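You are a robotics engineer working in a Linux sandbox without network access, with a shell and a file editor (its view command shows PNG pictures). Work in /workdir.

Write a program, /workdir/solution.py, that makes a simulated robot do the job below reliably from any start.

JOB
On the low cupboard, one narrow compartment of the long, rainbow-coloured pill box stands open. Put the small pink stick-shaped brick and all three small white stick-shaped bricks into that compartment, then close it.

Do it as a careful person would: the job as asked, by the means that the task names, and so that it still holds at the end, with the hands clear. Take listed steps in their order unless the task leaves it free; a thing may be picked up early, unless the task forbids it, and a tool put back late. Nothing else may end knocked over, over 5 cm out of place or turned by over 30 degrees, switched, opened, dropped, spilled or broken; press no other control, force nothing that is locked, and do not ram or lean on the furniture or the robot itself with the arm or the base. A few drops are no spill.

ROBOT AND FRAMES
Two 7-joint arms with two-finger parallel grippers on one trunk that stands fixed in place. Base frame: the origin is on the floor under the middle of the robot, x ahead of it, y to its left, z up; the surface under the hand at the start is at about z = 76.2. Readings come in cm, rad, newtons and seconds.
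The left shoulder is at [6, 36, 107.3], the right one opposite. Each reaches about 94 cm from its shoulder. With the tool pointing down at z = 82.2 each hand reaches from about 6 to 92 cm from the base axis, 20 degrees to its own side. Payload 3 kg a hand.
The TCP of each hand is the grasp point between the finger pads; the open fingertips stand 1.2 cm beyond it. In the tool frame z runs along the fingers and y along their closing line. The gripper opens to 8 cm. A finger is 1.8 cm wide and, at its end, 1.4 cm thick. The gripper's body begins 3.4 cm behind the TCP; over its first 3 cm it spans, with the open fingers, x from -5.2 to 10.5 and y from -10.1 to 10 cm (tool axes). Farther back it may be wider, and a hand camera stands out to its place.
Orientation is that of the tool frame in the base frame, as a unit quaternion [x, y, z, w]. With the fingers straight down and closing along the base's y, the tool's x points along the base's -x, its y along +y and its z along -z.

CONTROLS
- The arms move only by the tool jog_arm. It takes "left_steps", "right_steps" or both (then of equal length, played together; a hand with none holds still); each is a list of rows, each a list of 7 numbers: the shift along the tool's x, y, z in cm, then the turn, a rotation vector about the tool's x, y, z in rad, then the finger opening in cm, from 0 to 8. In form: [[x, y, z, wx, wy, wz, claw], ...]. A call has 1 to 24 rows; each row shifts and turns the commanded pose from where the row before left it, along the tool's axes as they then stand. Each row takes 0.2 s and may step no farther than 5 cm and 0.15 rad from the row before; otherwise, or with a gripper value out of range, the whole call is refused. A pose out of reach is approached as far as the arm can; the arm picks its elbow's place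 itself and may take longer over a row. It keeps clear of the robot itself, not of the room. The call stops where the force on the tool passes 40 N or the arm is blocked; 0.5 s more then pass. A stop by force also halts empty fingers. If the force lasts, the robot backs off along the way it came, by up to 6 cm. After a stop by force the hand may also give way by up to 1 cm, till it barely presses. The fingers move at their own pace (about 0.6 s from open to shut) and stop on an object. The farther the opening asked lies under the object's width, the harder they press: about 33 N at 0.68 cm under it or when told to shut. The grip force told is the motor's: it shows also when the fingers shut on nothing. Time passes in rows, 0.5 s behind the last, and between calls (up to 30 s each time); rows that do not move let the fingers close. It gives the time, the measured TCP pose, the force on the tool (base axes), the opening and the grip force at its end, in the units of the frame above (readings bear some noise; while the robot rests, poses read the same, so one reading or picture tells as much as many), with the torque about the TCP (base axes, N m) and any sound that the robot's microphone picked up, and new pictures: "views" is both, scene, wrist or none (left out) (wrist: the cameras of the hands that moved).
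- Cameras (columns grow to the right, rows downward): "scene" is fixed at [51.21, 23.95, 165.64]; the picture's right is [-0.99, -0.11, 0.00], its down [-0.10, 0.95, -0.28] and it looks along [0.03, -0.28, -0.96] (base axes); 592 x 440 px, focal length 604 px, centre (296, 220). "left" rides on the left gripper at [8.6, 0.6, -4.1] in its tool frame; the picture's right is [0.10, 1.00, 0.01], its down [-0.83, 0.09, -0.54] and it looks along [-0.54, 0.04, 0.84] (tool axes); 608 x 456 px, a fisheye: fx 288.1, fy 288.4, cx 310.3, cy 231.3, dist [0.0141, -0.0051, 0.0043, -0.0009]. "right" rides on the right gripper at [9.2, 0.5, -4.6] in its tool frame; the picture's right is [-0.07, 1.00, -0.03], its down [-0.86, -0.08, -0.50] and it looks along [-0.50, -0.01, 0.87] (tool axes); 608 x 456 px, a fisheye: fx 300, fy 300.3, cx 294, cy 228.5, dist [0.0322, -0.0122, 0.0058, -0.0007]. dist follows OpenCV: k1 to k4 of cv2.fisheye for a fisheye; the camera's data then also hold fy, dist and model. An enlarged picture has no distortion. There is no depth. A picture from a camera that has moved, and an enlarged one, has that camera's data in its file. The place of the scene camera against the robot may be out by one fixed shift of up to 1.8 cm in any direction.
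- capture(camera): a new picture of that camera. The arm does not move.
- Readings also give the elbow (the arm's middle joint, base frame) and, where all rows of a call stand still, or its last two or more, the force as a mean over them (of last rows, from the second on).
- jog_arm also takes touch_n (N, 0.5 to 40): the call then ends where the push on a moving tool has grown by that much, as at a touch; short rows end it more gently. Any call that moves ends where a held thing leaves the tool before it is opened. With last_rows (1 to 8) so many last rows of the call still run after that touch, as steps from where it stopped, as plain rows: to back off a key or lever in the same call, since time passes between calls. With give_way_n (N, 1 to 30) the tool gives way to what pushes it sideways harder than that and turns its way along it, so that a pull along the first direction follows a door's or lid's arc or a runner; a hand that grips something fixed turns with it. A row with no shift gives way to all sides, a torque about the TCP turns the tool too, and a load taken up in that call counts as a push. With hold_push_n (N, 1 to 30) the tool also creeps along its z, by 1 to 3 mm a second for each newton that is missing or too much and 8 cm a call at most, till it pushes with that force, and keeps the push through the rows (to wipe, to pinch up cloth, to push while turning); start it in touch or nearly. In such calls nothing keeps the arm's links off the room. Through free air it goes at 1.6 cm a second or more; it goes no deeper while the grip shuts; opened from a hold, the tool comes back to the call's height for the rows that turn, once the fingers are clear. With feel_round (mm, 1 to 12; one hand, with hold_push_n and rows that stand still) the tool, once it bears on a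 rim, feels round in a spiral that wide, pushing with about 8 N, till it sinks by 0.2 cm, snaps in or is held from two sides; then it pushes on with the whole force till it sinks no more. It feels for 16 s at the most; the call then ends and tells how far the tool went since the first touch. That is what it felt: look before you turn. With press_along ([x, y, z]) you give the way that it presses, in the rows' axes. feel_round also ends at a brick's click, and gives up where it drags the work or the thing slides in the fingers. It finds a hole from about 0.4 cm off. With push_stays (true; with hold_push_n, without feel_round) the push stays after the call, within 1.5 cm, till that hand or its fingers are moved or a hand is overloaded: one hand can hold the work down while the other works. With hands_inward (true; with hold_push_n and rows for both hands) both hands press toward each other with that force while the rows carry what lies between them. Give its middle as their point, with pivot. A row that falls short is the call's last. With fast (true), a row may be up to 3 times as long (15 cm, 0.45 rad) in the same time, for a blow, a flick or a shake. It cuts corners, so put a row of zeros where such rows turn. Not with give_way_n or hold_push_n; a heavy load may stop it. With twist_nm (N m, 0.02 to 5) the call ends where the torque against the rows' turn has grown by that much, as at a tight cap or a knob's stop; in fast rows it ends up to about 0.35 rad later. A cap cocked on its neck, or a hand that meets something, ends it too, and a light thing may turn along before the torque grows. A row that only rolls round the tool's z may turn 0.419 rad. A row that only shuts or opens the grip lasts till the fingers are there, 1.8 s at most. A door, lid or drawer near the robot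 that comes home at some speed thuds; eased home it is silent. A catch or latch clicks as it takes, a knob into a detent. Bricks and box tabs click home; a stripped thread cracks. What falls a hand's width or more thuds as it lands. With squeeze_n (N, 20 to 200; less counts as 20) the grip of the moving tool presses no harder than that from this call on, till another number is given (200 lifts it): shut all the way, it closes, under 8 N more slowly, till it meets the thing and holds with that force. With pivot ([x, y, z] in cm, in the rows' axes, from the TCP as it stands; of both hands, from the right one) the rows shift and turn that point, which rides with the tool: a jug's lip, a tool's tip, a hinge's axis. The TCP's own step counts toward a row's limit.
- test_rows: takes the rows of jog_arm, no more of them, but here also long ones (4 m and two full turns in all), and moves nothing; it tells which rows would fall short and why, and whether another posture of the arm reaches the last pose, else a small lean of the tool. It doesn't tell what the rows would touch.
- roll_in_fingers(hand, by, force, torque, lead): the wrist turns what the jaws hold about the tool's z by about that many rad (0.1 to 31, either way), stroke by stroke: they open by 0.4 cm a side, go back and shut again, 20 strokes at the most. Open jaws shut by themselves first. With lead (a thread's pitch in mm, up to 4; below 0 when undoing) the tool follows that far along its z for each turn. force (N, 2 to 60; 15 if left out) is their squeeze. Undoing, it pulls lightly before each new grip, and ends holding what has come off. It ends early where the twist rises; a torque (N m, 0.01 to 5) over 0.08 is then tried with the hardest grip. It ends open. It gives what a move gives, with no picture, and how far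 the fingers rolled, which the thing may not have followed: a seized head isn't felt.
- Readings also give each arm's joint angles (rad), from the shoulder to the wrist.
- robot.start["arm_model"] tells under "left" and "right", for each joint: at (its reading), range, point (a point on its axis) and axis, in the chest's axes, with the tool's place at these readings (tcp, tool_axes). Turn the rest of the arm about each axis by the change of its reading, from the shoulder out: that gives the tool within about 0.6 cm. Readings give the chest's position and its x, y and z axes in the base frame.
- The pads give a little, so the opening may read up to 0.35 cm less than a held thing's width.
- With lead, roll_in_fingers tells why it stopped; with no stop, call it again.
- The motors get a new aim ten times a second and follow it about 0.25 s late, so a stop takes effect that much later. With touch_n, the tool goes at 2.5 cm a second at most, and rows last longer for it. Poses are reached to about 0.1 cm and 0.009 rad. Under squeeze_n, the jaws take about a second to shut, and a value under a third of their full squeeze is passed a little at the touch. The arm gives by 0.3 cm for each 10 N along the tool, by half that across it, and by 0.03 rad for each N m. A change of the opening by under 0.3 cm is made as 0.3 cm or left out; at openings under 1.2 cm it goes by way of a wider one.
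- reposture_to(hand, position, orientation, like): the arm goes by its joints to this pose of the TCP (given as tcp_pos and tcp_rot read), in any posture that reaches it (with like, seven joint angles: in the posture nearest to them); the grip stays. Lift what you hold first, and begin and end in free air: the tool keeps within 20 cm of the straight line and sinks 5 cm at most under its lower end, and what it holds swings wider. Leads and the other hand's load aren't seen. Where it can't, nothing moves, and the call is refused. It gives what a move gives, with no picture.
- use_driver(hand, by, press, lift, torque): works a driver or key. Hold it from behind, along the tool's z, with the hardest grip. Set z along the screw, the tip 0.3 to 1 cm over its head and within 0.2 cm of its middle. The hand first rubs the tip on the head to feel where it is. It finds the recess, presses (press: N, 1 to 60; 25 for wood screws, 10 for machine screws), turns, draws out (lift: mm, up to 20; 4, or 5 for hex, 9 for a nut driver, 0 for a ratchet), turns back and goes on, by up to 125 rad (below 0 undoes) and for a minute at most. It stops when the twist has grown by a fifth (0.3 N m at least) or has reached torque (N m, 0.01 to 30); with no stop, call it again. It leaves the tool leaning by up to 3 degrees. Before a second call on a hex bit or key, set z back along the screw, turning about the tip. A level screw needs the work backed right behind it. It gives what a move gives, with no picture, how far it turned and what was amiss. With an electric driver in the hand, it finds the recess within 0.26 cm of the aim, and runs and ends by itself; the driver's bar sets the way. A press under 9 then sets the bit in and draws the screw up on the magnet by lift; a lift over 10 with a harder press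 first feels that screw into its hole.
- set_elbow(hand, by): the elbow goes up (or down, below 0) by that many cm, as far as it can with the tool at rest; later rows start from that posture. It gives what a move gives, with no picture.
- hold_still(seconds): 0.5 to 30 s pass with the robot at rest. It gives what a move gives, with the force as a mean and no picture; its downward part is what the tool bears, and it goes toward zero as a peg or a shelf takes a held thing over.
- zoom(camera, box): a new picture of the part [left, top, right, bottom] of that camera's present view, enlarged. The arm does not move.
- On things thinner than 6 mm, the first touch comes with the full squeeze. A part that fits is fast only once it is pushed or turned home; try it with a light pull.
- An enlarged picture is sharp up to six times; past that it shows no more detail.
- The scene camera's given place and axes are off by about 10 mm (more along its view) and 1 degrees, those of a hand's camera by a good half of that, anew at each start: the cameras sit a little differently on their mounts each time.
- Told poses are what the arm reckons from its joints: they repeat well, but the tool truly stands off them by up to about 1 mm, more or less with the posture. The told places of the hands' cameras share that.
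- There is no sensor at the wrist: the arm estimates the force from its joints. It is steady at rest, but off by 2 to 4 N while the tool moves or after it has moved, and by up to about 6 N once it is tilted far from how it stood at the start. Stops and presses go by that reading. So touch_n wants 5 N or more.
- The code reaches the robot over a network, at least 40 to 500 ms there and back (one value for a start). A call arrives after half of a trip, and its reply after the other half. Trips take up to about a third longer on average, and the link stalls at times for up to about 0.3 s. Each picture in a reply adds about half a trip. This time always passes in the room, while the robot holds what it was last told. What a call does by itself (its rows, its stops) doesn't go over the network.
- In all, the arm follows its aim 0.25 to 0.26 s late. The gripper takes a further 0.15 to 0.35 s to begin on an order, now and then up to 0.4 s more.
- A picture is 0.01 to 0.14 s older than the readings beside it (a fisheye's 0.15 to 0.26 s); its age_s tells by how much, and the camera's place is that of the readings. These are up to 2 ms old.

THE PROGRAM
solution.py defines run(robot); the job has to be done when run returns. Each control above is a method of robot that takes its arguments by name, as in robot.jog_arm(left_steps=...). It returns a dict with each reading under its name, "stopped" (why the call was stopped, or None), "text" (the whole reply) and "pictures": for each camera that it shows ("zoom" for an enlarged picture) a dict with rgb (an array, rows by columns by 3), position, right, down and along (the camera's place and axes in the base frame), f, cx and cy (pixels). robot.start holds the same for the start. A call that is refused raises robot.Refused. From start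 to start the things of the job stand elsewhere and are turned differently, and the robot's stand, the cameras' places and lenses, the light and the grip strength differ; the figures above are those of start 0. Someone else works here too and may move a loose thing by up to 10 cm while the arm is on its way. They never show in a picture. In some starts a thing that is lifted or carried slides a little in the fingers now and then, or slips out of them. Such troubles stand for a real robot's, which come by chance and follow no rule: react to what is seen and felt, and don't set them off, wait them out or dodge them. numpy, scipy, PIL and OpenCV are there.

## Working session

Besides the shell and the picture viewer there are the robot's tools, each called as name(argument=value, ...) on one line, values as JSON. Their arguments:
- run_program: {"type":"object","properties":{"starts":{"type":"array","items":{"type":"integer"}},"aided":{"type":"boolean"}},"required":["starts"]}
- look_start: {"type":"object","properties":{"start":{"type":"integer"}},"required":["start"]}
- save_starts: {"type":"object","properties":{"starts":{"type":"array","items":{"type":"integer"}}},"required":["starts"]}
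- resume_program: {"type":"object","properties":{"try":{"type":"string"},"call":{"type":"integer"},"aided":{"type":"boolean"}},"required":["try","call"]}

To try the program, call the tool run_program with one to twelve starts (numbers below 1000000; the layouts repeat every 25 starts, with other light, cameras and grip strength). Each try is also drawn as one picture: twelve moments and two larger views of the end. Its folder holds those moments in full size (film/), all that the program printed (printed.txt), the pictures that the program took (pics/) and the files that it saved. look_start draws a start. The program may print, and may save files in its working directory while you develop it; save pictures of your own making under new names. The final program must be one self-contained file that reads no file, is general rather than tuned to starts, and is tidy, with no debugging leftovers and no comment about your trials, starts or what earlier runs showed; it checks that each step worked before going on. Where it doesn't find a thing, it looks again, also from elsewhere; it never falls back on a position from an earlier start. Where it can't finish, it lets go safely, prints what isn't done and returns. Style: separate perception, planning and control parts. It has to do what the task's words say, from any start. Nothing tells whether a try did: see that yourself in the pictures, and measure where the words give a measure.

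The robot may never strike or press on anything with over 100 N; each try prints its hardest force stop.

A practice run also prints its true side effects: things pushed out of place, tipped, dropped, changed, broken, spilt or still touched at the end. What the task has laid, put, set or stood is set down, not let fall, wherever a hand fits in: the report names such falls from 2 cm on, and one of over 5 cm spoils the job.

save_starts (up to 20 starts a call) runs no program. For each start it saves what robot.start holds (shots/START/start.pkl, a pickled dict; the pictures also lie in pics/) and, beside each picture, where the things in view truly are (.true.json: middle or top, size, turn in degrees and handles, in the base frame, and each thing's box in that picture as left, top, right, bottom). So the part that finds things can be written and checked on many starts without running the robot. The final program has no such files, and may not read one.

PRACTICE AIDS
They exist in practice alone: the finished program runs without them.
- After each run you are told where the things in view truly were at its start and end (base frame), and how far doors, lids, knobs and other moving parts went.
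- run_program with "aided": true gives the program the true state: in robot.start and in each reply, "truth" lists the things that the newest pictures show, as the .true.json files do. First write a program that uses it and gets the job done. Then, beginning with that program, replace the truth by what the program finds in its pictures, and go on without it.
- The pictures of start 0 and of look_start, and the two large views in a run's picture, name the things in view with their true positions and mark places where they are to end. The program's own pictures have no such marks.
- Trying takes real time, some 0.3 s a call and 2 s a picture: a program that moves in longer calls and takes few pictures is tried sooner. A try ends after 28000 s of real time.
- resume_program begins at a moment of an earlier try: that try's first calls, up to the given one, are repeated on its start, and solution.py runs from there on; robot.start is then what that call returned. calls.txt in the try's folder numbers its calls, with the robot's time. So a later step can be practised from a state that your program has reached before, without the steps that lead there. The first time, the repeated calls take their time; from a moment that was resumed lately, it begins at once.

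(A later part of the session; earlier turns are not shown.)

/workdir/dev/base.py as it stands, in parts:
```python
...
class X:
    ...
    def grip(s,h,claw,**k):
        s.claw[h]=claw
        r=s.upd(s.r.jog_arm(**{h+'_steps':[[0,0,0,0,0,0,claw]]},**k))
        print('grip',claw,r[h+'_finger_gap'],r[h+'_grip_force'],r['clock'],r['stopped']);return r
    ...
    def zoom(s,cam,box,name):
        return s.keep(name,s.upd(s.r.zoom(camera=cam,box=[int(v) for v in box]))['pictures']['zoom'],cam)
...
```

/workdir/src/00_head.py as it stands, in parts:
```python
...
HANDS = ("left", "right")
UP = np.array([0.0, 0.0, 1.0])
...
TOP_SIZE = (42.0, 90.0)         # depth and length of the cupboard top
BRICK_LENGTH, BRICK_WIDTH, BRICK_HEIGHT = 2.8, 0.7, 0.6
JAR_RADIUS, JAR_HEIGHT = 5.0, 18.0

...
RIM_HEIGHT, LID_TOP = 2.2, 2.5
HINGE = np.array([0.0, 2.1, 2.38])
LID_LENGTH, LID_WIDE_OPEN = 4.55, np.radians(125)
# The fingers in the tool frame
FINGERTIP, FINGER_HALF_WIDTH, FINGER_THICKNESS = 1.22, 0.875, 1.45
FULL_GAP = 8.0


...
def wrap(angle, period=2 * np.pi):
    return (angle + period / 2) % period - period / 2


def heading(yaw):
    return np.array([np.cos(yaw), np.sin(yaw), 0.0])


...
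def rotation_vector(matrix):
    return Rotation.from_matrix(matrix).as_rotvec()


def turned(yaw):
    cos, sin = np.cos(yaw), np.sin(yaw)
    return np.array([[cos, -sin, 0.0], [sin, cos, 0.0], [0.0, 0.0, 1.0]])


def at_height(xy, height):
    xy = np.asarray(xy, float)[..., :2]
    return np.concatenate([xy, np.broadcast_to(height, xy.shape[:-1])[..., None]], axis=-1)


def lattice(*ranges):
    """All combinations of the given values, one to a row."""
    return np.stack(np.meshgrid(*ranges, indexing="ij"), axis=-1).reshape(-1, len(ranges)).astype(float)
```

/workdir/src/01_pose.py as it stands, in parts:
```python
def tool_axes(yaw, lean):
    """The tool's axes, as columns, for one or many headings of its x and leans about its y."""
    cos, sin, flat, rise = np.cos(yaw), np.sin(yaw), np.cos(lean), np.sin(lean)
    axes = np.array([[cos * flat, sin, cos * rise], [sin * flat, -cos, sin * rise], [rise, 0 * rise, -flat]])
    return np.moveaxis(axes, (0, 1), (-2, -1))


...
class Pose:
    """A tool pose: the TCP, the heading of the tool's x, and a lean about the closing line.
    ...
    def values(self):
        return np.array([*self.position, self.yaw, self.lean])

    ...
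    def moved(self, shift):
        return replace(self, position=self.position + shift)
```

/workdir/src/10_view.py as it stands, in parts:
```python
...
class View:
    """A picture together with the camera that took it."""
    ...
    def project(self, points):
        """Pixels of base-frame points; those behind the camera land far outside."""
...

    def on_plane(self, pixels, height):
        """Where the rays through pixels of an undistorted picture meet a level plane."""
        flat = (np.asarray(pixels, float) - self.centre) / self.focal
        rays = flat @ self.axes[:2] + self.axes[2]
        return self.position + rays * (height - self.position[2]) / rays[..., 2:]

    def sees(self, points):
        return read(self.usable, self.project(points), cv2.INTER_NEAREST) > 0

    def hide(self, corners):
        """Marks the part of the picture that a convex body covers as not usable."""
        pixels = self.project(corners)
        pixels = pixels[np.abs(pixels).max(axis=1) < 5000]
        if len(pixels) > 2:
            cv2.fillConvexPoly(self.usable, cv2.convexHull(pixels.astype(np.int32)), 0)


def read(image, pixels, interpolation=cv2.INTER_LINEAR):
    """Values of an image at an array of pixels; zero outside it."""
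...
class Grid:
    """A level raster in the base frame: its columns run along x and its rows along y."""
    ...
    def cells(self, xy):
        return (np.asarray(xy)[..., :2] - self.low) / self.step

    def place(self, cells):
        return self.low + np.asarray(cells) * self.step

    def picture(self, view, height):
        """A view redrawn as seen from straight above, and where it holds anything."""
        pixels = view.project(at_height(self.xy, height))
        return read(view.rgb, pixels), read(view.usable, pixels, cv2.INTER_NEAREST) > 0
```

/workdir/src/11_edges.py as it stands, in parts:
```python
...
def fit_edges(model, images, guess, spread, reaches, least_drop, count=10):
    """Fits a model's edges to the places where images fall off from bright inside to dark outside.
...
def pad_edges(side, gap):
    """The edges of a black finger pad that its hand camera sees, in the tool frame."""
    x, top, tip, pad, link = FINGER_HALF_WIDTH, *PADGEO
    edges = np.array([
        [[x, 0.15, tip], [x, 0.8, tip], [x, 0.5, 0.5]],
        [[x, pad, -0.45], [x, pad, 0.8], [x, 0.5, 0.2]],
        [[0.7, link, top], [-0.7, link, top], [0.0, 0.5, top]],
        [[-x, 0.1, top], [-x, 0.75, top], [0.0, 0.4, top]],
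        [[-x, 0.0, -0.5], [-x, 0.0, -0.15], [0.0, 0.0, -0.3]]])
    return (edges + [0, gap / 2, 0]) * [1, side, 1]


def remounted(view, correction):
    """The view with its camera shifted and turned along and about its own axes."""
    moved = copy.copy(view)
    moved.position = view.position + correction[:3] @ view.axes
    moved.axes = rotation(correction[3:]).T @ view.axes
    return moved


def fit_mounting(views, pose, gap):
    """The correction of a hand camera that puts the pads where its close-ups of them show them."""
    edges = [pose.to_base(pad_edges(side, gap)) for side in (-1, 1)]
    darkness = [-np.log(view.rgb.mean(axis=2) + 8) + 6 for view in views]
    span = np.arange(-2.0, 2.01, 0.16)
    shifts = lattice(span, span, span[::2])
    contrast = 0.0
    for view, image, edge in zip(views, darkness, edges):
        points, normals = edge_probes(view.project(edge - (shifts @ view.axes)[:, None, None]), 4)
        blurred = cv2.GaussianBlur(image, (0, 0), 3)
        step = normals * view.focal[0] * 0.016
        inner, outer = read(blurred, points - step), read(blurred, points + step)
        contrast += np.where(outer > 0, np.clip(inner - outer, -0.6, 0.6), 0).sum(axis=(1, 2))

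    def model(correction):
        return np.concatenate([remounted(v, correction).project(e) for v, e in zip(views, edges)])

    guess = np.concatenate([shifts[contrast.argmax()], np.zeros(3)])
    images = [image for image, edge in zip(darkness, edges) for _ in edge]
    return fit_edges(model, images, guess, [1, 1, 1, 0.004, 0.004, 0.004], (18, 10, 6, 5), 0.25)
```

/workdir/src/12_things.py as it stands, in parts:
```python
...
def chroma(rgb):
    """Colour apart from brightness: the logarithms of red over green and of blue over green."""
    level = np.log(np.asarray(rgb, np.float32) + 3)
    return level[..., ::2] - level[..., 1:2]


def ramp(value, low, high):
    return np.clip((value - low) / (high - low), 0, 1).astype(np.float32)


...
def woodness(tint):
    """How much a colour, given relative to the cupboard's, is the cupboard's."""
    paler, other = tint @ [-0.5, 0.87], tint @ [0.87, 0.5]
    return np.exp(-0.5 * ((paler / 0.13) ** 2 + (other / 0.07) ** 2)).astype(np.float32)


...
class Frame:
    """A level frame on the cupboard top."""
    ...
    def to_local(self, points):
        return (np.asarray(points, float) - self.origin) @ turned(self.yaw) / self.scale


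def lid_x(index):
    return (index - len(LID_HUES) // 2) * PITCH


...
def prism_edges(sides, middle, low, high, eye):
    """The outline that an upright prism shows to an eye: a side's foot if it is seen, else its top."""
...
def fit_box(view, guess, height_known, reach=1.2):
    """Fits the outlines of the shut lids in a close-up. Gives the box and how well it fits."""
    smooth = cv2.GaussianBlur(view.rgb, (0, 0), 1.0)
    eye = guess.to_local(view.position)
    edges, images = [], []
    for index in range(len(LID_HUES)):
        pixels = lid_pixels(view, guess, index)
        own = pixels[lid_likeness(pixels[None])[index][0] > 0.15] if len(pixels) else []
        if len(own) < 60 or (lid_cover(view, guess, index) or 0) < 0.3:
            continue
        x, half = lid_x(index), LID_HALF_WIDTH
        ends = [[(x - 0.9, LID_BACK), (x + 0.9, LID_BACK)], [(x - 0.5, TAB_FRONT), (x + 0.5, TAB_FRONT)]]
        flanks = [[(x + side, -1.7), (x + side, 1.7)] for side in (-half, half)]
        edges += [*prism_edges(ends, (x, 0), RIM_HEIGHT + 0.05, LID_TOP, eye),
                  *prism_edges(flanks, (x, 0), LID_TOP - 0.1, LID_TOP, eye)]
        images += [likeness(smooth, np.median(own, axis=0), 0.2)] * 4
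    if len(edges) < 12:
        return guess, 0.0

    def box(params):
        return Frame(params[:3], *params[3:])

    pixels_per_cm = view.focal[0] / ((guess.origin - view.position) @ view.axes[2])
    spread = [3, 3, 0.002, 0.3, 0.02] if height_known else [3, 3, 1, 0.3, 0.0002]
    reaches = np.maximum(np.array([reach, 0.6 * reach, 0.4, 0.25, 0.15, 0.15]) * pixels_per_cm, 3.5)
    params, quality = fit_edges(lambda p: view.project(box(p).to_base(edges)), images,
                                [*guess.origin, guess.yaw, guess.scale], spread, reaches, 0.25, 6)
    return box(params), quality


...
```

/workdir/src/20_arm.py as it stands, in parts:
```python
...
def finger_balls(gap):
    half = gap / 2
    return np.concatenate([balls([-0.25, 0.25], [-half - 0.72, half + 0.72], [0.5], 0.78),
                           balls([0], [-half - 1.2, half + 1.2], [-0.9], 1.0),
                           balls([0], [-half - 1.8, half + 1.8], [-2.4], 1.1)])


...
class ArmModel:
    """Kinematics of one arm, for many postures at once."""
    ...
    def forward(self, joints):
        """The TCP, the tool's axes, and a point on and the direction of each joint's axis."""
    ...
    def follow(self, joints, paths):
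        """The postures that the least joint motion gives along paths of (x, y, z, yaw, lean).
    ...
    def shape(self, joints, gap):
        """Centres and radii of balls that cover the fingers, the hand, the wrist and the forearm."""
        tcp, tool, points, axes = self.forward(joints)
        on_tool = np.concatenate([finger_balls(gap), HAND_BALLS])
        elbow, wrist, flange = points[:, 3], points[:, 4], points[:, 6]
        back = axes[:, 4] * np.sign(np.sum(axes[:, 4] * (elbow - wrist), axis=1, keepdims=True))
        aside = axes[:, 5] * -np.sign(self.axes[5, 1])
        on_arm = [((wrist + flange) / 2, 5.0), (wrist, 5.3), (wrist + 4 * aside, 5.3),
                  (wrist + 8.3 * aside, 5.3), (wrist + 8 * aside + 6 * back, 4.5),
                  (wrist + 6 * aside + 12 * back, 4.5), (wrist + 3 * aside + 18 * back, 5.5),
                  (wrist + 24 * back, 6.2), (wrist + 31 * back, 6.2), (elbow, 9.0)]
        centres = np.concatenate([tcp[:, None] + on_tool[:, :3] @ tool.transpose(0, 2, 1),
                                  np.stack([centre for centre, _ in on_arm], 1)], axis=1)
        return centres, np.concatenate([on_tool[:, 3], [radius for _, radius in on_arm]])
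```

View /workdir/tmp/b.png

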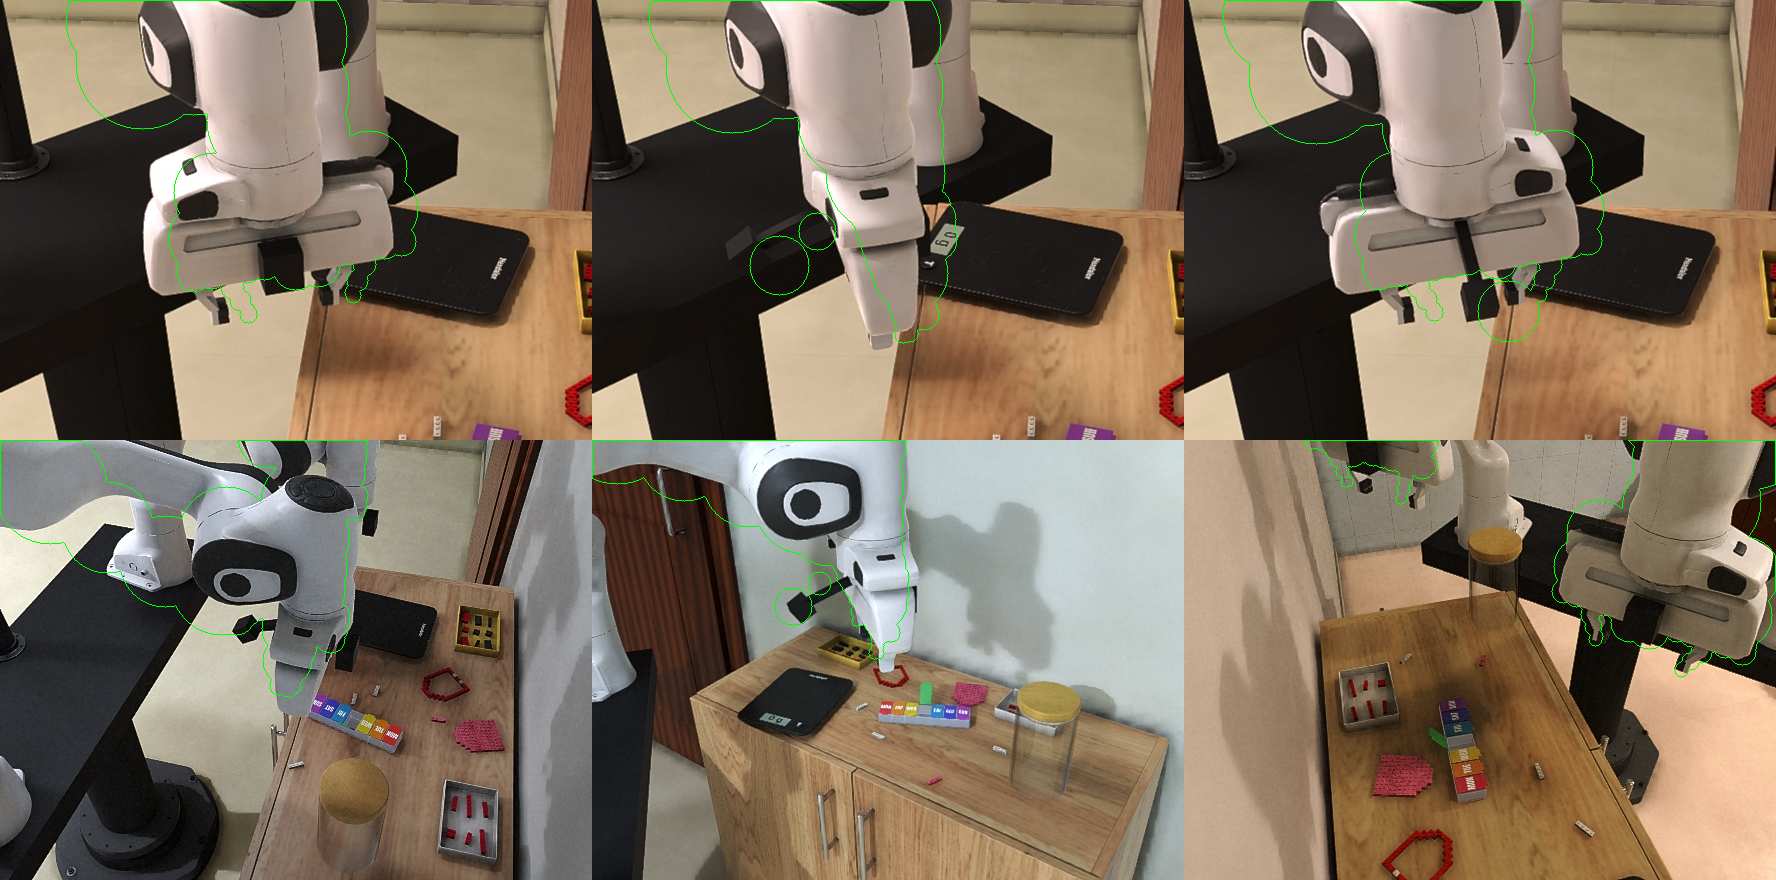

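```bash
cd /workdir; sed -i 's/aside = axes\[:, 5\] \* -np.sign(self.axes\[5, 1\])/aside = axes[:, 5] * np.sign(self.axes[5, 1])/' src/20_arm.py
python3 - <<'E'
s=open('/workdir/src/11_edges.py').read()
s=s.replace("FINGER_HALF_WIDTH, *PADGEO","FINGER_HALF_WIDTH, -0.56, 0.99, 0.937, 0.862")
open('/workdir/src/11_edges.py','w').write(s)
E
cat > src/13_bricks.py <<'E'
# ======================================================================================
# Perception: bricks
# ======================================================================================

@dataclass(frozen=True, eq=False)
class Brick:
    colour: str
    frame: Frame            # origin under its middle, x along its length
    score: float = 1.0


def brick_likeness(rgb, wood):
    """For each wanted colour, how much each pixel has it; and how much it is bare wood."""
    tint = chroma(rgb) - wood
    redder, bluer = tint[..., 0], tint[..., 1]
    white = ramp(tint @ [-0.5, 0.87], 0.08, 0.26) * ramp(redder, 0.1, 0.0) * ramp(redder, -0.75, -0.6)
    pink = ramp(redder, 0.1, 0.35) * ramp(bluer - 0.45 * redder, -0.02, 0.12)
    return {"white": white, "pink": pink}, ramp(woodness(tint), 0.05, 0.4)


def zone(low, high, yaw, step):
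    """A kernel that averages over a turned rectangle."""
    span = np.arange(-32, 33) * step
    local = lattice(span, span)[:, ::-1] @ turned(yaw)[:2, :2]
    inside = ramp(np.minimum(local - low, high - local).min(axis=1), -step / 2, step / 2)
    return inside.reshape(65, 65) / inside.sum()


def spot_bricks(view, centre, radius, wood):
    """Stick-shaped patches of a wanted colour that lie on wood near a place."""
    grid = Grid(centre - radius - 2.5, centre + radius + 2.5, 0.1)
    rgb, seen = grid.picture(view.blurred(0.04, centre), centre[2] + BRICK_HEIGHT / 2)
    colours, bare = brick_likeness(rgb, wood)
    bricks = []
    for colour, likeness_map in colours.items():
        yaws, scores = np.radians(np.arange(0, 180, 10)), []
        for yaw in yaws:
            def mean(low, high):
                return cv2.filter2D(likeness_map, -1, zone(np.array(low), np.array(high), yaw, grid.step))
            body = np.minimum(mean((-1.25, -0.25), (0, 0.25)), mean((0, -0.25), (1.25, 0.25)))
            around = np.sort([mean((1.9, -0.3), (2.5, 0.3)), mean((-2.5, -0.3), (-1.9, 0.3)),
                              mean((-1.2, 0.85), (1.2, 1.2)), mean((-1.2, -1.2), (1.2, -0.85))], axis=0)
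            scores.append(body - 0.3 * around[3] - 0.8 * around[2])
        score, best_yaw = np.max(scores, axis=0), yaws[np.argmax(scores, axis=0)]
        score *= cv2.erode(seen.astype(np.uint8), np.ones((5, 5), np.uint8))
        score *= (np.abs(grid.xy - centre[:2]) < radius).all(axis=2)
        while score.max() > 0.45:
            cell = np.unravel_index(score.argmax(), score.shape)
            frame = Frame(at_height(grid.xy[cell], centre[2]), best_yaw[cell])
            beyond = (np.abs(frame.to_local(at_height(grid.xy, 0))[..., :2]) - [1.4, 0.35]).max(axis=2)
            rim = (beyond > 0.4) & (beyond < 0.9) & seen
            if rim.any() and bare[rim].mean() > 0.4:
                bricks.append(Brick(colour, frame, float(score[cell])))
            score[beyond < 0.45] = 0
    return bricks


def fit_brick(view, brick, wood):
    """Fits a lying brick's outline in a close-up. Its score becomes how well the outline fits."""
    image = brick_likeness(view.blurred(0.025, brick.frame.origin).rgb, wood)[0][brick.colour]
    x, y, foot = BRICK_LENGTH / 2, BRICK_WIDTH / 2, brick.frame.origin[2]
    sides = ([[(-x + 0.15, s * y), (x - 0.15, s * y)] for s in (-1, 1)]
             + [[(s * x, -y + 0.1), (s * x, y - 0.1)] for s in (-1, 1)])
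    edges = prism_edges(sides, (0, 0), 0.0, 0.47, brick.frame.to_local(view.position))

    def frame(params):
        return Frame(at_height(params[:2], foot), params[2])

    reaches = np.maximum(np.array([0.45, 0.3, 0.22]) * view.pixels_per_cm(brick.frame.origin), 3.5)
    params, quality = fit_edges(lambda p: view.project(frame(p).to_base(edges)), [image] * 4,
                                [*brick.frame.origin[:2], brick.frame.yaw], [1, 1, 0.5], reaches, 0.3)
    return Brick(brick.colour, frame(params), quality)


E
python3 - <<'E'
s=open('/workdir/src/10_view.py').read()
s=s.replace('''    def sees(self, points):''','''    def pixels_per_cm(self, point):
        return self.focal[0] / max((point - self.position) @ self.axes[2], 1.0)

    def blurred(self, by, point):
        """The view with its grain smoothed away over so many cm at a point."""
        smooth = copy.copy(self)
        smooth.rgb = cv2.GaussianBlur(self.rgb, (0, 0), max(by * self.pixels_per_cm(point), 0.8))
        return smooth

    def sees(self, points):''')
i=s.index('    def on_plane'); j=s.index('    def pixels_per_cm')
s=s[:i]+s[j:]
open('/workdir/src/10_view.py','w').write(s)
s=open('/workdir/src/12_things.py').read()
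s=s.replace("""    pixels_per_cm = view.focal[0] / ((guess.origin - view.position) @ view.axes[2])
""","""    pixels_per_cm = view.pixels_per_cm(guess.to_base([0, 0, LID_TOP]))
""")
open('/workdir/src/12_things.py','w').write(s)
E
cat > src/21_scene.py <<'E'
# ======================================================================================
# Planning: the room for the arm
# ======================================================================================

def block_distance(local, low, high):
    """Signed distance of points from an axis-parallel block."""
    beyond = np.maximum(low - local, local - high)
    return np.linalg.norm(np.maximum(beyond, 0), axis=-1) + np.minimum(beyond.max(axis=-1), 0)


def lid_axes(angle):
    """Across the lid, from its hinge to its tab, and out of its upper face; in the box's frame."""
    cos, sin = np.cos(angle), np.sin(angle)
    return np.array([[1.0, 0.0, 0.0], [0.0, -cos, sin], [0.0, sin, cos]])


@dataclass
class Scene:
    """What is known of the things on the cupboard."""
    top: Frame
    box: Frame
    compartment: int
    jar: np.ndarray = None
    lid_angle: float = LID_WIDE_OPEN
    bricks: list = field(default_factory=list)
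    grid: Grid = None
    room: np.ndarray = None     # on the grid: distance to the nearest thing that is not bare wood

    @property
    def height(self):
        return self.top.origin[2]

    @property
    def opening(self):
        """The box's frame, moved to the middle of the open compartment."""
        return replace(self.box, origin=self.box.to_base([lid_x(self.compartment), 0, 0]))

    def box_corners(self):
        return self.box.to_base(lattice([-9.3, 9.3], [-2.2, 2.2], [0, LID_TOP]))

    def edge_distance(self, points):
        return (np.array(TOP_SIZE) / 2 - np.abs(self.top.to_local(points)[..., :2])).min(axis=-1)

    def box_distance(self, points):
        return block_distance(self.box.to_local(points), [-9.25, -2.4, -9], [9.25, 2.15, LID_TOP])

    def lid_distance(self, points):
        local = (self.opening.to_local(points) - HINGE) @ lid_axes(self.lid_angle).T
        return block_distance(local, [-1.25, 0, -0.15], [1.25, LID_LENGTH, 0.15])

    def tall_distance(self, points):
        """Distance from the wall and from the jar."""
        distance = TOP_SIZE[0] / 2 + WALL_GAP - self.top.to_local(points)[..., 0]
        if self.jar is not None:
            offset = points - self.jar
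            local = np.stack([np.hypot(offset[..., 0], offset[..., 1]), offset[..., 2]], axis=-1)
            distance = np.minimum(distance, block_distance(local, -99, [JAR_RADIUS + 0.4, JAR_HEIGHT]))
        return distance

    def floor_room(self, points, but=None):
        """Level distance to the nearest thing that lies on the cupboard, but for one brick."""
        points = at_height(points, self.height)
        room = np.minimum(read(self.room, self.grid.cells(points)), self.box_distance(points))
        for brick in self.bricks:
            if brick is not but:
                local = brick.frame.to_local(points)[..., :2]
                room = np.minimum(room, block_distance(local, [-1.4, -0.35], [1.4, 0.35]))
        return room

    def clearance(self, centres, radii, at_work):
        """The least gap between an arm's balls and the things, for each posture.

        Fingers at work may go down among the low things; otherwise they have to stay above them.
        """
        fingers = np.arange(len(radii)) < len(finger_balls(0))
        above_low_things = centres[..., 2] - self.height - np.where(fingers, LID_TOP - 1, LID_TOP)
        distance = np.where(fingers & at_work, np.inf, above_low_things)
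        distance = np.minimum(distance, self.lid_distance(centres) + 0.4)
        return (np.minimum(distance, self.tall_distance(centres)) - radii).min(axis=-1)


E
cat > src/22_plan.py <<'E'
# ======================================================================================
# Planning: paths, grips, and where to let go
# ======================================================================================

def path_length(steps):
    """How far the outer parts of the hand travel in steps of (x, y, z, yaw, lean)."""
    return np.linalg.norm(steps * [1, 1, 1, 12, 16], axis=-1)


def spaced(waypoints, count):
    """Evenly spaced poses along waypoints, the first one left out."""
    along = np.concatenate([[0], np.cumsum(path_length(np.diff(waypoints, axis=0)) + 1e-9)])
    wanted = np.linspace(0, along[-1], count + 1)[1:]
    return np.stack([np.interp(wanted, along, column) for column in np.transpose(waypoints)], axis=1)


def tip_depth(lean):
    """How far the lowest point of the rounded fingertips lies under the TCP."""
    return ((FINGERTIP - TIP_ROUNDING) * np.cos(lean)
            + (FINGER_HALF_WIDTH - TIP_ROUNDING) * abs(np.sin(lean)) + TIP_ROUNDING)


def pinch_pose(point, yaw, lean):
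    """The pose whose fingertips reach down to a point with the lowest part of their pads."""
    pad = tool_axes(yaw, lean) @ [-0.55 * np.clip(lean / 0.4, -1, 1), 0, FINGERTIP - 0.2]
    return Pose(at_height(point - pad, point[2] + tip_depth(lean)), yaw, lean)


def windings(yaw, period=np.pi):
    """The equivalents of a heading that a wrist may be able to turn to."""
    return np.arange(wrap(yaw - period / 2 + 1.6, period) + period / 2 - 1.6, 2 * np.pi + 1.6, period)


@dataclass(frozen=True)
class Grip:
    hand: str
    pose: Pose              # with the fingertips down on what the brick lies on
    gap: float
    by_ends: bool
    direct: bool            # whether the brick can go into the box without another grip


class Planner:
    """Chooses poses and paths; it reads the scene and the arms' state and moves nothing."""

    LEANS = np.radians([0, 8, -8, 16, -16, 24, -24, 32, 40, 48])
    HOVER = 3.7             # height of the fingertips while they look at a brick or carry it
    LEAST_CLEARANCE, GOOD_CLEARANCE = 0.6, 2.0

    def __init__(self, arms):
        self.arms = arms
        self.scene = None

    def clearance(self, hand, joints, gap, at_work=False, with_other=False):
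        centres, radii = self.arms.models[hand].shape(joints, gap)
        least = self.scene.clearance(centres, radii, at_work)
        if with_other:
            other = other_hand(hand)
            others, sizes = self.arms.models[other].shape(self.arms.joints(other)[None], FULL_GAP)
            mine, theirs = radii > 2, sizes > 2
            for centre, size in zip(others[0, theirs], sizes[theirs]):
                gaps = np.linalg.norm(centres[:, mine] - centre, axis=2) - radii[mine] - size - 4
                least = np.minimum(least, gaps.min(axis=1))
        return least

    def effort(self, hand, poses, gap, at_work=True):
        """What it costs a hand to take up each of some poses; infinite where it cannot."""
        goals = np.array([pose.values for pose in poses])
        start = self.arms.aim[hand].values
        ahead = np.tile([50, 18 if hand == "left" else -18, self.scene.height + 20, np.pi, 0], (len(goals), 1))
        shares = np.linspace(0, 1, 7)[1:, None]
        paths = np.concatenate([start + (ahead - start)[:, None] * shares,
                                ahead[:, None] + (goals - ahead)[:, None] * shares,
                                goals[:, None], goals[:, None]], axis=1)
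        postures, reached = self.arms.models[hand].follow(self.arms.joints(hand), paths)
        joints = postures[:, -1]
        clearance = self.clearance(hand, joints, gap, at_work)
        cost = (2.0 * np.maximum(self.GOOD_CLEARANCE - clearance, 0) ** 2
                + 5.0 * np.maximum(1.1 - joints[:, 3], 0) + 0.01 * path_length(goals - start))
        return np.where(reached[:, -1] & (clearance > self.LEAST_CLEARANCE), cost, np.inf)

    def route(self, hand, goal, gap, keep_low=False):
        """Waypoints from the hand's pose to the goal that keep the arm clear, or None."""
        start, end = self.arms.aim[hand].values, goal.values
        fallback = (self.LEAST_CLEARANCE - 0.3, None)
        for routes in self._routes(start, end, keep_low):
            routes = sorted(routes, key=lambda way: path_length(np.diff(way, axis=0)).sum())
            for first in range(0, len(routes), 60):
                batch = routes[first:first + 60]
                count = int(path_length(np.diff(batch[-1], axis=0)).sum() / 1.3) + 3
                paths = np.array([[start, *spaced(way, count)] for way in batch])
                postures, reached = self.arms.models[hand].follow(self.arms.joints(hand), paths)
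                sound = reached[:, -1] & (np.diff(reached.astype(int), axis=1) >= 0).all(axis=1)
                for index in np.flatnonzero(sound):
                    clearance = self.clearance(hand, postures[index], gap, with_other=True)
                    from_ends = np.minimum(path_length(paths[index] - start) / 8 + clearance[0],
                                           path_length(paths[index] - end) / 8 + clearance[-1])
                    needed = np.minimum(from_ends - 0.15, 1.6)
                    way = [Pose.of(values) for values in batch[index][1:]]
                    if (clearance >= needed).all():
                        return way
                    fallback = max(fallback, (clearance[clearance < needed].min(), way), key=lambda f: f[0])
        return fallback[1]

    def _routes(self, start, end, keep_low):
        """Groups of waypoint lists to try, the most wanted group first."""
        def at(values, height):
            return np.array([*values[:2], height, *values[3:]])

        def over(height, vias=((),)):
            return [np.array([start, at(start, height), *(at(v, height) for v in via), at(end, height), end])
                    for via in vias]

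        def detours():
            span = np.arange(-18, 19, 4.5)
            for offset in lattice(span, span, [0], [0], [0]):
                middle = (start + end) / 2 + offset
                if not keep_low or self.scene.edge_distance(middle[:3]) > 2:
                    yield (middle,)
                    yield np.concatenate([middle[:3], start[3:]]), np.concatenate([middle[:3], end[3:]])

        low = max(start[2], end[2])
        over_lid, over_jar = (max(low, self.scene.height + rise) for rise in (10.0, JAR_HEIGHT + 4.5))
        if keep_low:
            yield over(low)
            yield over(low, detours())
        else:
            yield [np.array([start, end])] if path_length(end - start) < 8 else over(over_lid)
            yield [np.array([start, end])]
        for height in (over_lid, over_jar):
            yield over(height)
            yield over(height, detours())

    def _drop_poses(self, lean, across=0.0):
        point = self.scene.opening.to_base([across, 0, LID_TOP])
        return [pinch_pose(point, yaw, lean) for yaw in windings(self.scene.box.yaw + np.pi / 2)]

    def _drop_effort(self, hand, poses):
        behind_lid = [np.sin(pose.yaw - self.scene.box.yaw) > 0 for pose in poses]
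        both = self.effort(hand, poses + [self.before_box(pose) for pose in poses], RELEASE_GAP)
        return both.reshape(2, -1).max(axis=0) + 1.5 * np.array(behind_lid)

    def before_box(self, drop):
        """Where the hand stops to look, over the front of the compartment."""
        return drop.moved(turned(self.scene.box.yaw) @ [0, -2.0, self.HOVER - LID_TOP])

    def drops(self, hand, lean, across):
        """Poses that hold a brick over the compartment, the best first."""
        poses = self._drop_poses(lean, across)
        return ranked(poses, self._drop_effort(hand, poses))

    def _drop_costs(self, hand):
        """For each lean, the least cost of bringing a brick that is held so over the compartment."""
        poses = [pose for lean in self.LEANS for pose in self._drop_poses(lean)]
        return self._drop_effort(hand, poses).reshape(len(self.LEANS), -1).min(axis=1)

    def _finger_cost(self, poses, gap, brick):
        """The cost of how close open fingertips come to the things that lie beside a brick."""
        tips = lattice([-0.85, 0, 0.85], np.outer([-1, 1], gap / 2 + np.array([0, 0.7, 1.45])).ravel(), [1.2, -0.6])
        room = self.scene.floor_room(np.array([pose.to_base(tips) for pose in poses]), brick).min(axis=1)
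        return 7.0 * np.maximum(0.9 - room, 0) ** 2

    def grips(self, brick, hands=HANDS):
        """Ways to take a brick, the best first."""
        grips, costs = [], []
        for hand in hands:
            drop_costs = dict(zip(self.LEANS, self._drop_costs(hand)))
            for by_ends, skews in ((False, [0]), (False, [-12, 12]), (False, [-25, 25]), (True, [0])):
                skew = np.radians(skews[-1])
                gap = BRICK_LENGTH + 0.9 if by_ends else BRICK_WIDTH / np.cos(skew) + 1.8 * np.tan(skew) + 0.9
                poses = [pinch_pose(brick.frame.origin, yaw, lean) for lean in self.LEANS for angle in skews
                         for yaw in windings(brick.frame.yaw + np.radians(angle + 90 * by_ends))]
                efforts = self.effort(hand, poses, gap) + self._finger_cost(poses, gap, brick)
                for pose, effort in zip(poses, efforts):
                    onward = np.inf if by_ends else drop_costs[pose.lean] + 3 * abs(pose.lean)
                    relayed = 5.0 + min(min(drop_costs.values()), 4.0)
                    grips.append(Grip(hand, pose, gap, by_ends, onward < relayed))
                    costs.append(effort + min(onward, relayed) + 3 * abs(pose.lean) + 4 * skew
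                                 + 1.0 * (hand != self.arms.busy))
        return ranked(grips, costs)

    def relays(self, grip):
        """Poses to set a held brick down at so that it can be taken afresh, the best first."""
        scene = self.scene
        spots = scene.top.to_base(lattice(np.arange(-16, 17, 2.0), np.arange(-40, 41, 2.0), [0]))
        room = np.minimum(scene.floor_room(spots), scene.edge_distance(spots))
        awkward = (0.05 * np.linalg.norm(spots - grip.pose.position, axis=1)
                   + 0.03 * np.linalg.norm(spots - scene.box.origin, axis=1) + np.maximum(5.5 - room, 0)
                   + 0.3 * np.maximum(14 - scene.tall_distance(spots), 0))
        chosen = [index for index in np.argsort(awkward) if room[index] > 3.5][:80]
        layings = [(index, yaw) for index in chosen for yaw in windings(0.0, np.pi / 6)]
        retake = np.full(len(layings), np.inf)
        for hand in HANDS:
            drop_costs = self._drop_costs(hand) + 6 * np.abs(self.LEANS)
            lean = self.LEANS[drop_costs.argmin()]
            for turn in (-np.pi / 2, np.pi / 2) if grip.by_ends else (0.0,):
                poses = [pinch_pose(spots[index], yaw + turn, lean) for index, yaw in layings]
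                cost = self.effort(hand, poses, 2.0) + drop_costs.min() + 1.0 * (hand != grip.hand)
                retake = np.minimum(retake, cost)
        poses = [pinch_pose(spots[index], yaw, grip.pose.lean) for index, yaw in layings]
        return ranked(poses, self.effort(grip.hand, poses, grip.gap) + retake + awkward[[i for i, _ in layings]])

    def lid_strokes(self, hand):
        """Lists of poses that swing the lid down with shut fingers, the best first."""
        strokes = [self._lid_stroke(yaw, lean) for lean in self.LEANS[:8]
                   for yaw in windings(self.scene.box.yaw + np.pi / 2)]
        scene, self.scene = self.scene, replace(self.scene, lid_angle=0.0)
        efforts = self.effort(hand, [pose for stroke in strokes for pose in stroke], 0.0)
        self.scene = scene
        costs = efforts.reshape(len(strokes), -1).max(axis=1) + [4 * abs(s[0].lean) for s in strokes]
        return list(zip(ranked(strokes, costs), np.sort(costs)))

    def _lid_stroke(self, yaw, lean):
        """The fingers' front edge follows the lid round its hinge, so that it hardly rubs on it."""
        opening, axes = self.scene.opening, tool_axes(yaw, lean)
        facing = -np.sign(np.sin(yaw - opening.yaw))
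        edge = axes @ [facing * FINGER_HALF_WIDTH, 0, FINGERTIP]
        upright = np.pi / 2 + facing * lean
        overlap = 1.1
        stroke = []
        for angle in np.linspace(self.scene.lid_angle, np.radians(14), 14):
            along = lid_axes(angle)
            point = HINGE + LID_LENGTH * along[1] + 0.17 * along[2] - overlap * lid_axes(min(angle, upright))[1]
            stroke.append(Pose(opening.to_base(point) - edge, yaw, lean))
        lowest = opening.to_base([0, 0, LID_TOP])[2] + tip_depth(lean) + 0.6
        stroke = [pose.moved(UP * max(lowest - pose.position[2], 0)) for pose in stroke]
        behind = stroke[0].moved(turned(opening.yaw) @ [0, 1.0, 0])
        return [behind.moved(-3.5 * axes[:, 2]), behind, *stroke]

    def viewpoints(self, hand, target, distance, yaws, slants=(0.5, 0.25)):
        """Poses from which a hand's camera looks at a target past its fingers, with their costs."""
        poses = []
        for yaw, slant, lean in itertools.product(yaws, slants, (0.0, 0.3)):
            eye = target + distance * (np.sin(slant) * heading(yaw) + np.cos(slant) * UP)
            poses.append(Pose(eye - tool_axes(yaw, lean) @ [8.8, 0, -4.4], yaw, lean))
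        return poses, self.effort(hand, poses, FULL_GAP, at_work=False)

    def parking(self, hand):
        """Poses to the hand's own side where it is out of the other's way, the best first."""
        side = 1 if hand == "left" else -1
        poses = [Pose(np.array([x, side * y, self.scene.height + 32]), np.pi + side * turn)
                 for x, y, turn in ((30, 58, 0.7), (24, 60, 0.9), (30, 50, 0.6), (16, 62, 1.1))]
        return ranked(poses, self.effort(hand, poses, FULL_GAP, at_work=False) + np.arange(len(poses)))


def ranked(options, costs):
    return [options[index] for index in np.argsort(costs) if np.isfinite(costs[index])]


def other_hand(hand):
    return HANDS[1 - HANDS.index(hand)]


E
cat > src/30_arms.py <<'E'
# ======================================================================================
# Control: arms and cameras
# ======================================================================================

class Setback(Exception):
    """A step did not work; the job looks again and goes on from what it then sees."""


class Arms:
    """Moves the hands through poses and keeps their latest readings."""

    ROW_SHIFT, ROW_TURN, MOST_ROWS = 4.0, 0.14, 24

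    def __init__(self, robot):
        self.robot = robot
        self.readings = start = robot.start
        self.models = {hand: ArmModel(start["arm_model"][hand], np.array(start["chest position"]),
                                      start["chest axes"]) for hand in HANDS}
        self.aim = {hand: Pose(np.zeros(3), np.pi) for hand in HANDS}
        self.aim_axes, self.claw, self.busy = {}, {}, None
        for hand in HANDS:
            self._aim_at_reading(hand)
            self.claw[hand] = float(np.clip(self.gap(hand), 0, FULL_GAP))

    def joints(self, hand):
        return np.array(self.readings[f"{hand}_joint angles"])

    def gap(self, hand):
        return self.readings[f"{hand}_finger_gap"]

    def position(self, hand):
        return np.array(self.readings[f"{hand}_tcp_pos"], float)

    def axes(self, hand):
        return Rotation.from_quat(self.readings[f"{hand}_tcp_rot"]).as_matrix()

    def to_base(self, hand, points):
        return self.position(hand) + np.asarray(points, float) @ self.axes(hand).T

    def _aim_at_reading(self, hand):
        axes, yaw = self.axes(hand), self.aim[hand].yaw
        yaw += wrap(np.arctan2(axes[0, 1], -axes[1, 1]) - yaw)
        self.aim[hand], self.aim_axes[hand] = Pose(self.position(hand), yaw, np.arcsin(axes[2, 0])), axes

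    def _play(self, hand, poses, **options):
        """One call with a row for each pose. Tells whether the hand got to the last one."""
        rows, position, axes = [], self.aim[hand].position, self.aim_axes[hand]
        for pose in poses:
            rows.append([*((pose.position - position) @ axes).tolist(),
                         *rotation_vector(axes.T @ pose.axes).tolist(), self.claw[hand]])
            position, axes = pose.position, pose.axes
        self.readings = self.robot.jog_arm(**{f"{hand}_steps": rows}, **options)
        self.aim[hand], self.aim_axes[hand] = poses[-1], axes
        shift = np.linalg.norm(self.position(hand) - position)
        turn = np.linalg.norm(rotation_vector(axes.T @ self.axes(hand)))
        stopped = bool(self.readings["stopped"])
        if turn > 0.02:
            self._aim_at_reading(hand)
        elif stopped or shift > 0.2:
            self.aim[hand] = replace(poses[-1], position=self.position(hand))
        return not stopped and shift < 0.6 and turn < 0.05

    def move(self, hand, waypoints, pace=1.0, claw=None, **options):
        """Goes through the waypoints in straight lines; pace is the share of full speed."""
        if claw is not None:
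            self.claw[hand] = float(claw)
        poses, last = [], self.aim[hand].values
        for waypoint in waypoints:
            step = waypoint.values - last
            rows = max(np.linalg.norm(step[:3]) / self.ROW_SHIFT, np.linalg.norm(step[3:]) / self.ROW_TURN)
            rows = int(np.ceil(rows / pace - 1e-6))
            poses += [Pose.of(last + step * (row + 1) / rows) for row in range(rows)]
            last = waypoint.values
        poses = poses or [waypoints[-1]]
        for first in range(0, len(poses), self.MOST_ROWS):
            if not self._play(hand, poses[first:first + self.MOST_ROWS], **options):
                raise Setback(f"the {hand} hand stopped short: {self.readings['stopped'] or 'out of reach'}")

    def touch_down(self, hand, depth, force=6.0):
        """Sinks slowly till the fingers touch. Gives the height of their tips there, or None."""
        rows = min(int(np.ceil(depth / 0.09)), self.MOST_ROWS)
        start = self.aim[hand]
        self._play(hand, [start.moved(-UP * depth * (row + 1) / rows) for row in range(rows)], touch_n=force)
        if not self.readings["stopped"]:
            return None
        self.aim[hand] = replace(self.aim[hand], position=at_height(start.position, self.position(hand)[2]))
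        return self.position(hand)[2] - tip_depth(start.lean)

    def set_claw(self, hand, opening):
        self.claw[hand] = float(opening)
        self._play(hand, [self.aim[hand]], squeeze_n=SQUEEZE)
        return self.gap(hand)

    def raise_elbow(self, hand):
        """Brings the elbow back up if it has wandered to one side."""
        _, _, points, _ = self.models[hand].forward(self.joints(hand)[None])
        shoulder, elbow, wrist = points[0, [0, 3, 4]]
        aside = np.cross(UP, wrist - shoulder)
        if abs((elbow - shoulder) @ aside) > 12 * np.linalg.norm(aside):
            self.readings = self.robot.set_elbow(hand=hand, by=20)


class Cameras:
    """Takes pictures and gives them as views, with the hand cameras' true mounting."""

    def __init__(self, robot, arms):
        self.robot, self.arms = robot, arms
        self.first = {name: View(picture) for name, picture in robot.start["pictures"].items()}
        self.corrections = {hand: np.zeros(6) for hand in HANDS}
        self.mounts = {hand: ((self.first[hand].position - arms.position(hand)) @ arms.axes(hand),
                              self.first[hand].axes @ arms.axes(hand)) for hand in HANDS}

    def _mounted(self, name, view):
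        """Corrects a hand camera's view and masks the fingers in it."""
        if name in HANDS:
            view, half = remounted(view, self.corrections[name]), self.arms.gap(name) / 2
            view.usable = np.ones_like(view.usable)
            pad = lattice([-1, 1], [half - 0.1, half + 1.6], [-0.7, 1.3])
            link = [*lattice([-1.1, 1.1], [half + 0.6, half + 1.7], [-0.5]),
                    *lattice([-1.2, 1.2], [half, half + 3], [-3.4])]
            for part, side in itertools.product((pad, link), (-1, 1)):
                view.hide(self.arms.to_base(name, np.multiply(part, [1, side, 1])))
        return view

    def outlook(self, name):
        """The camera as it stands now, to tell what a picture would cover; its pixels are stale."""
        view = copy.copy(self.first[name])
        if name in HANDS:
            position, axes = self.mounts[name]
            view.position, view.axes = self.arms.to_base(name, position), axes @ self.arms.axes(name).T
        return self._mounted(name, view)

    def wide(self, name):
        return self._mounted(name, View(self.robot.capture(camera=name)["pictures"][name]))

    def close_up(self, name, points):
        """An enlarged picture that takes in the points as far as the camera sees them."""
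        outlook = self.outlook(name)
        pixels = outlook.project(points)
        pixels = pixels[np.abs(pixels).max(axis=1) < 2000]
        if not len(pixels):
            raise Setback(f"the {name} camera faces away from what it should look at")
        pixels = np.clip(pixels, 0, outlook.size)
        low, high = pixels.min(axis=0), pixels.max(axis=0)
        size = np.maximum(high - low, 70)
        low = np.clip((low + high - size) / 2, 0, outlook.size - size)
        reply = self.robot.zoom(camera=name, box=[int(value) for value in (*low, *(low + size))])
        return self._mounted(name, View(reply["pictures"]["zoom"]))

    def calibrate(self, hand):
        """Measures a hand camera's mounting on the wide open fingers. Tells how well they fit."""
        self.corrections[hand] = np.zeros(6)
        views = [self.close_up(hand, self.arms.to_base(hand, lattice([0], [2.6 * side, 6.4 * side], [-2.0, 2.8])))
                 for side in (-1, 1)]
        edges = [self.arms.to_base(hand, pad_edges(side, FULL_GAP)) for side in (-1, 1)]
        self.corrections[hand], quality = fit_mounting(views, edges)
        return quality


E
python3 - <<'E'
s=open('/workdir/src/11_edges.py').read()
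s=s.replace("def fit_mounting(views, pose, gap):","def fit_mounting(views, edges):").replace("""    edges = [pose.to_base(pad_edges(side, gap)) for side in (-1, 1)]
""","")
open('/workdir/src/11_edges.py','w').write(s)
s=open('/workdir/src/00_head.py').read()
s=s.replace("""FINGERTIP, FINGER_HALF_WIDTH, FINGER_THICKNESS = 1.22, 0.875, 1.45
FULL_GAP = 8.0
""","""FINGERTIP, FINGER_HALF_WIDTH, TIP_ROUNDING = 1.23, 0.875, 0.2
FULL_GAP, RELEASE_GAP = 8.0, 1.3
SQUEEZE = 25                    # N
""").replace("JAR_RADIUS, JAR","WALL_GAP = 0.5                  # between the top's rear edge and the wall\nJAR_RADIUS, JAR")
open('/workdir/src/00_head.py','w').write(s)
E
```

```text
(no output)
```

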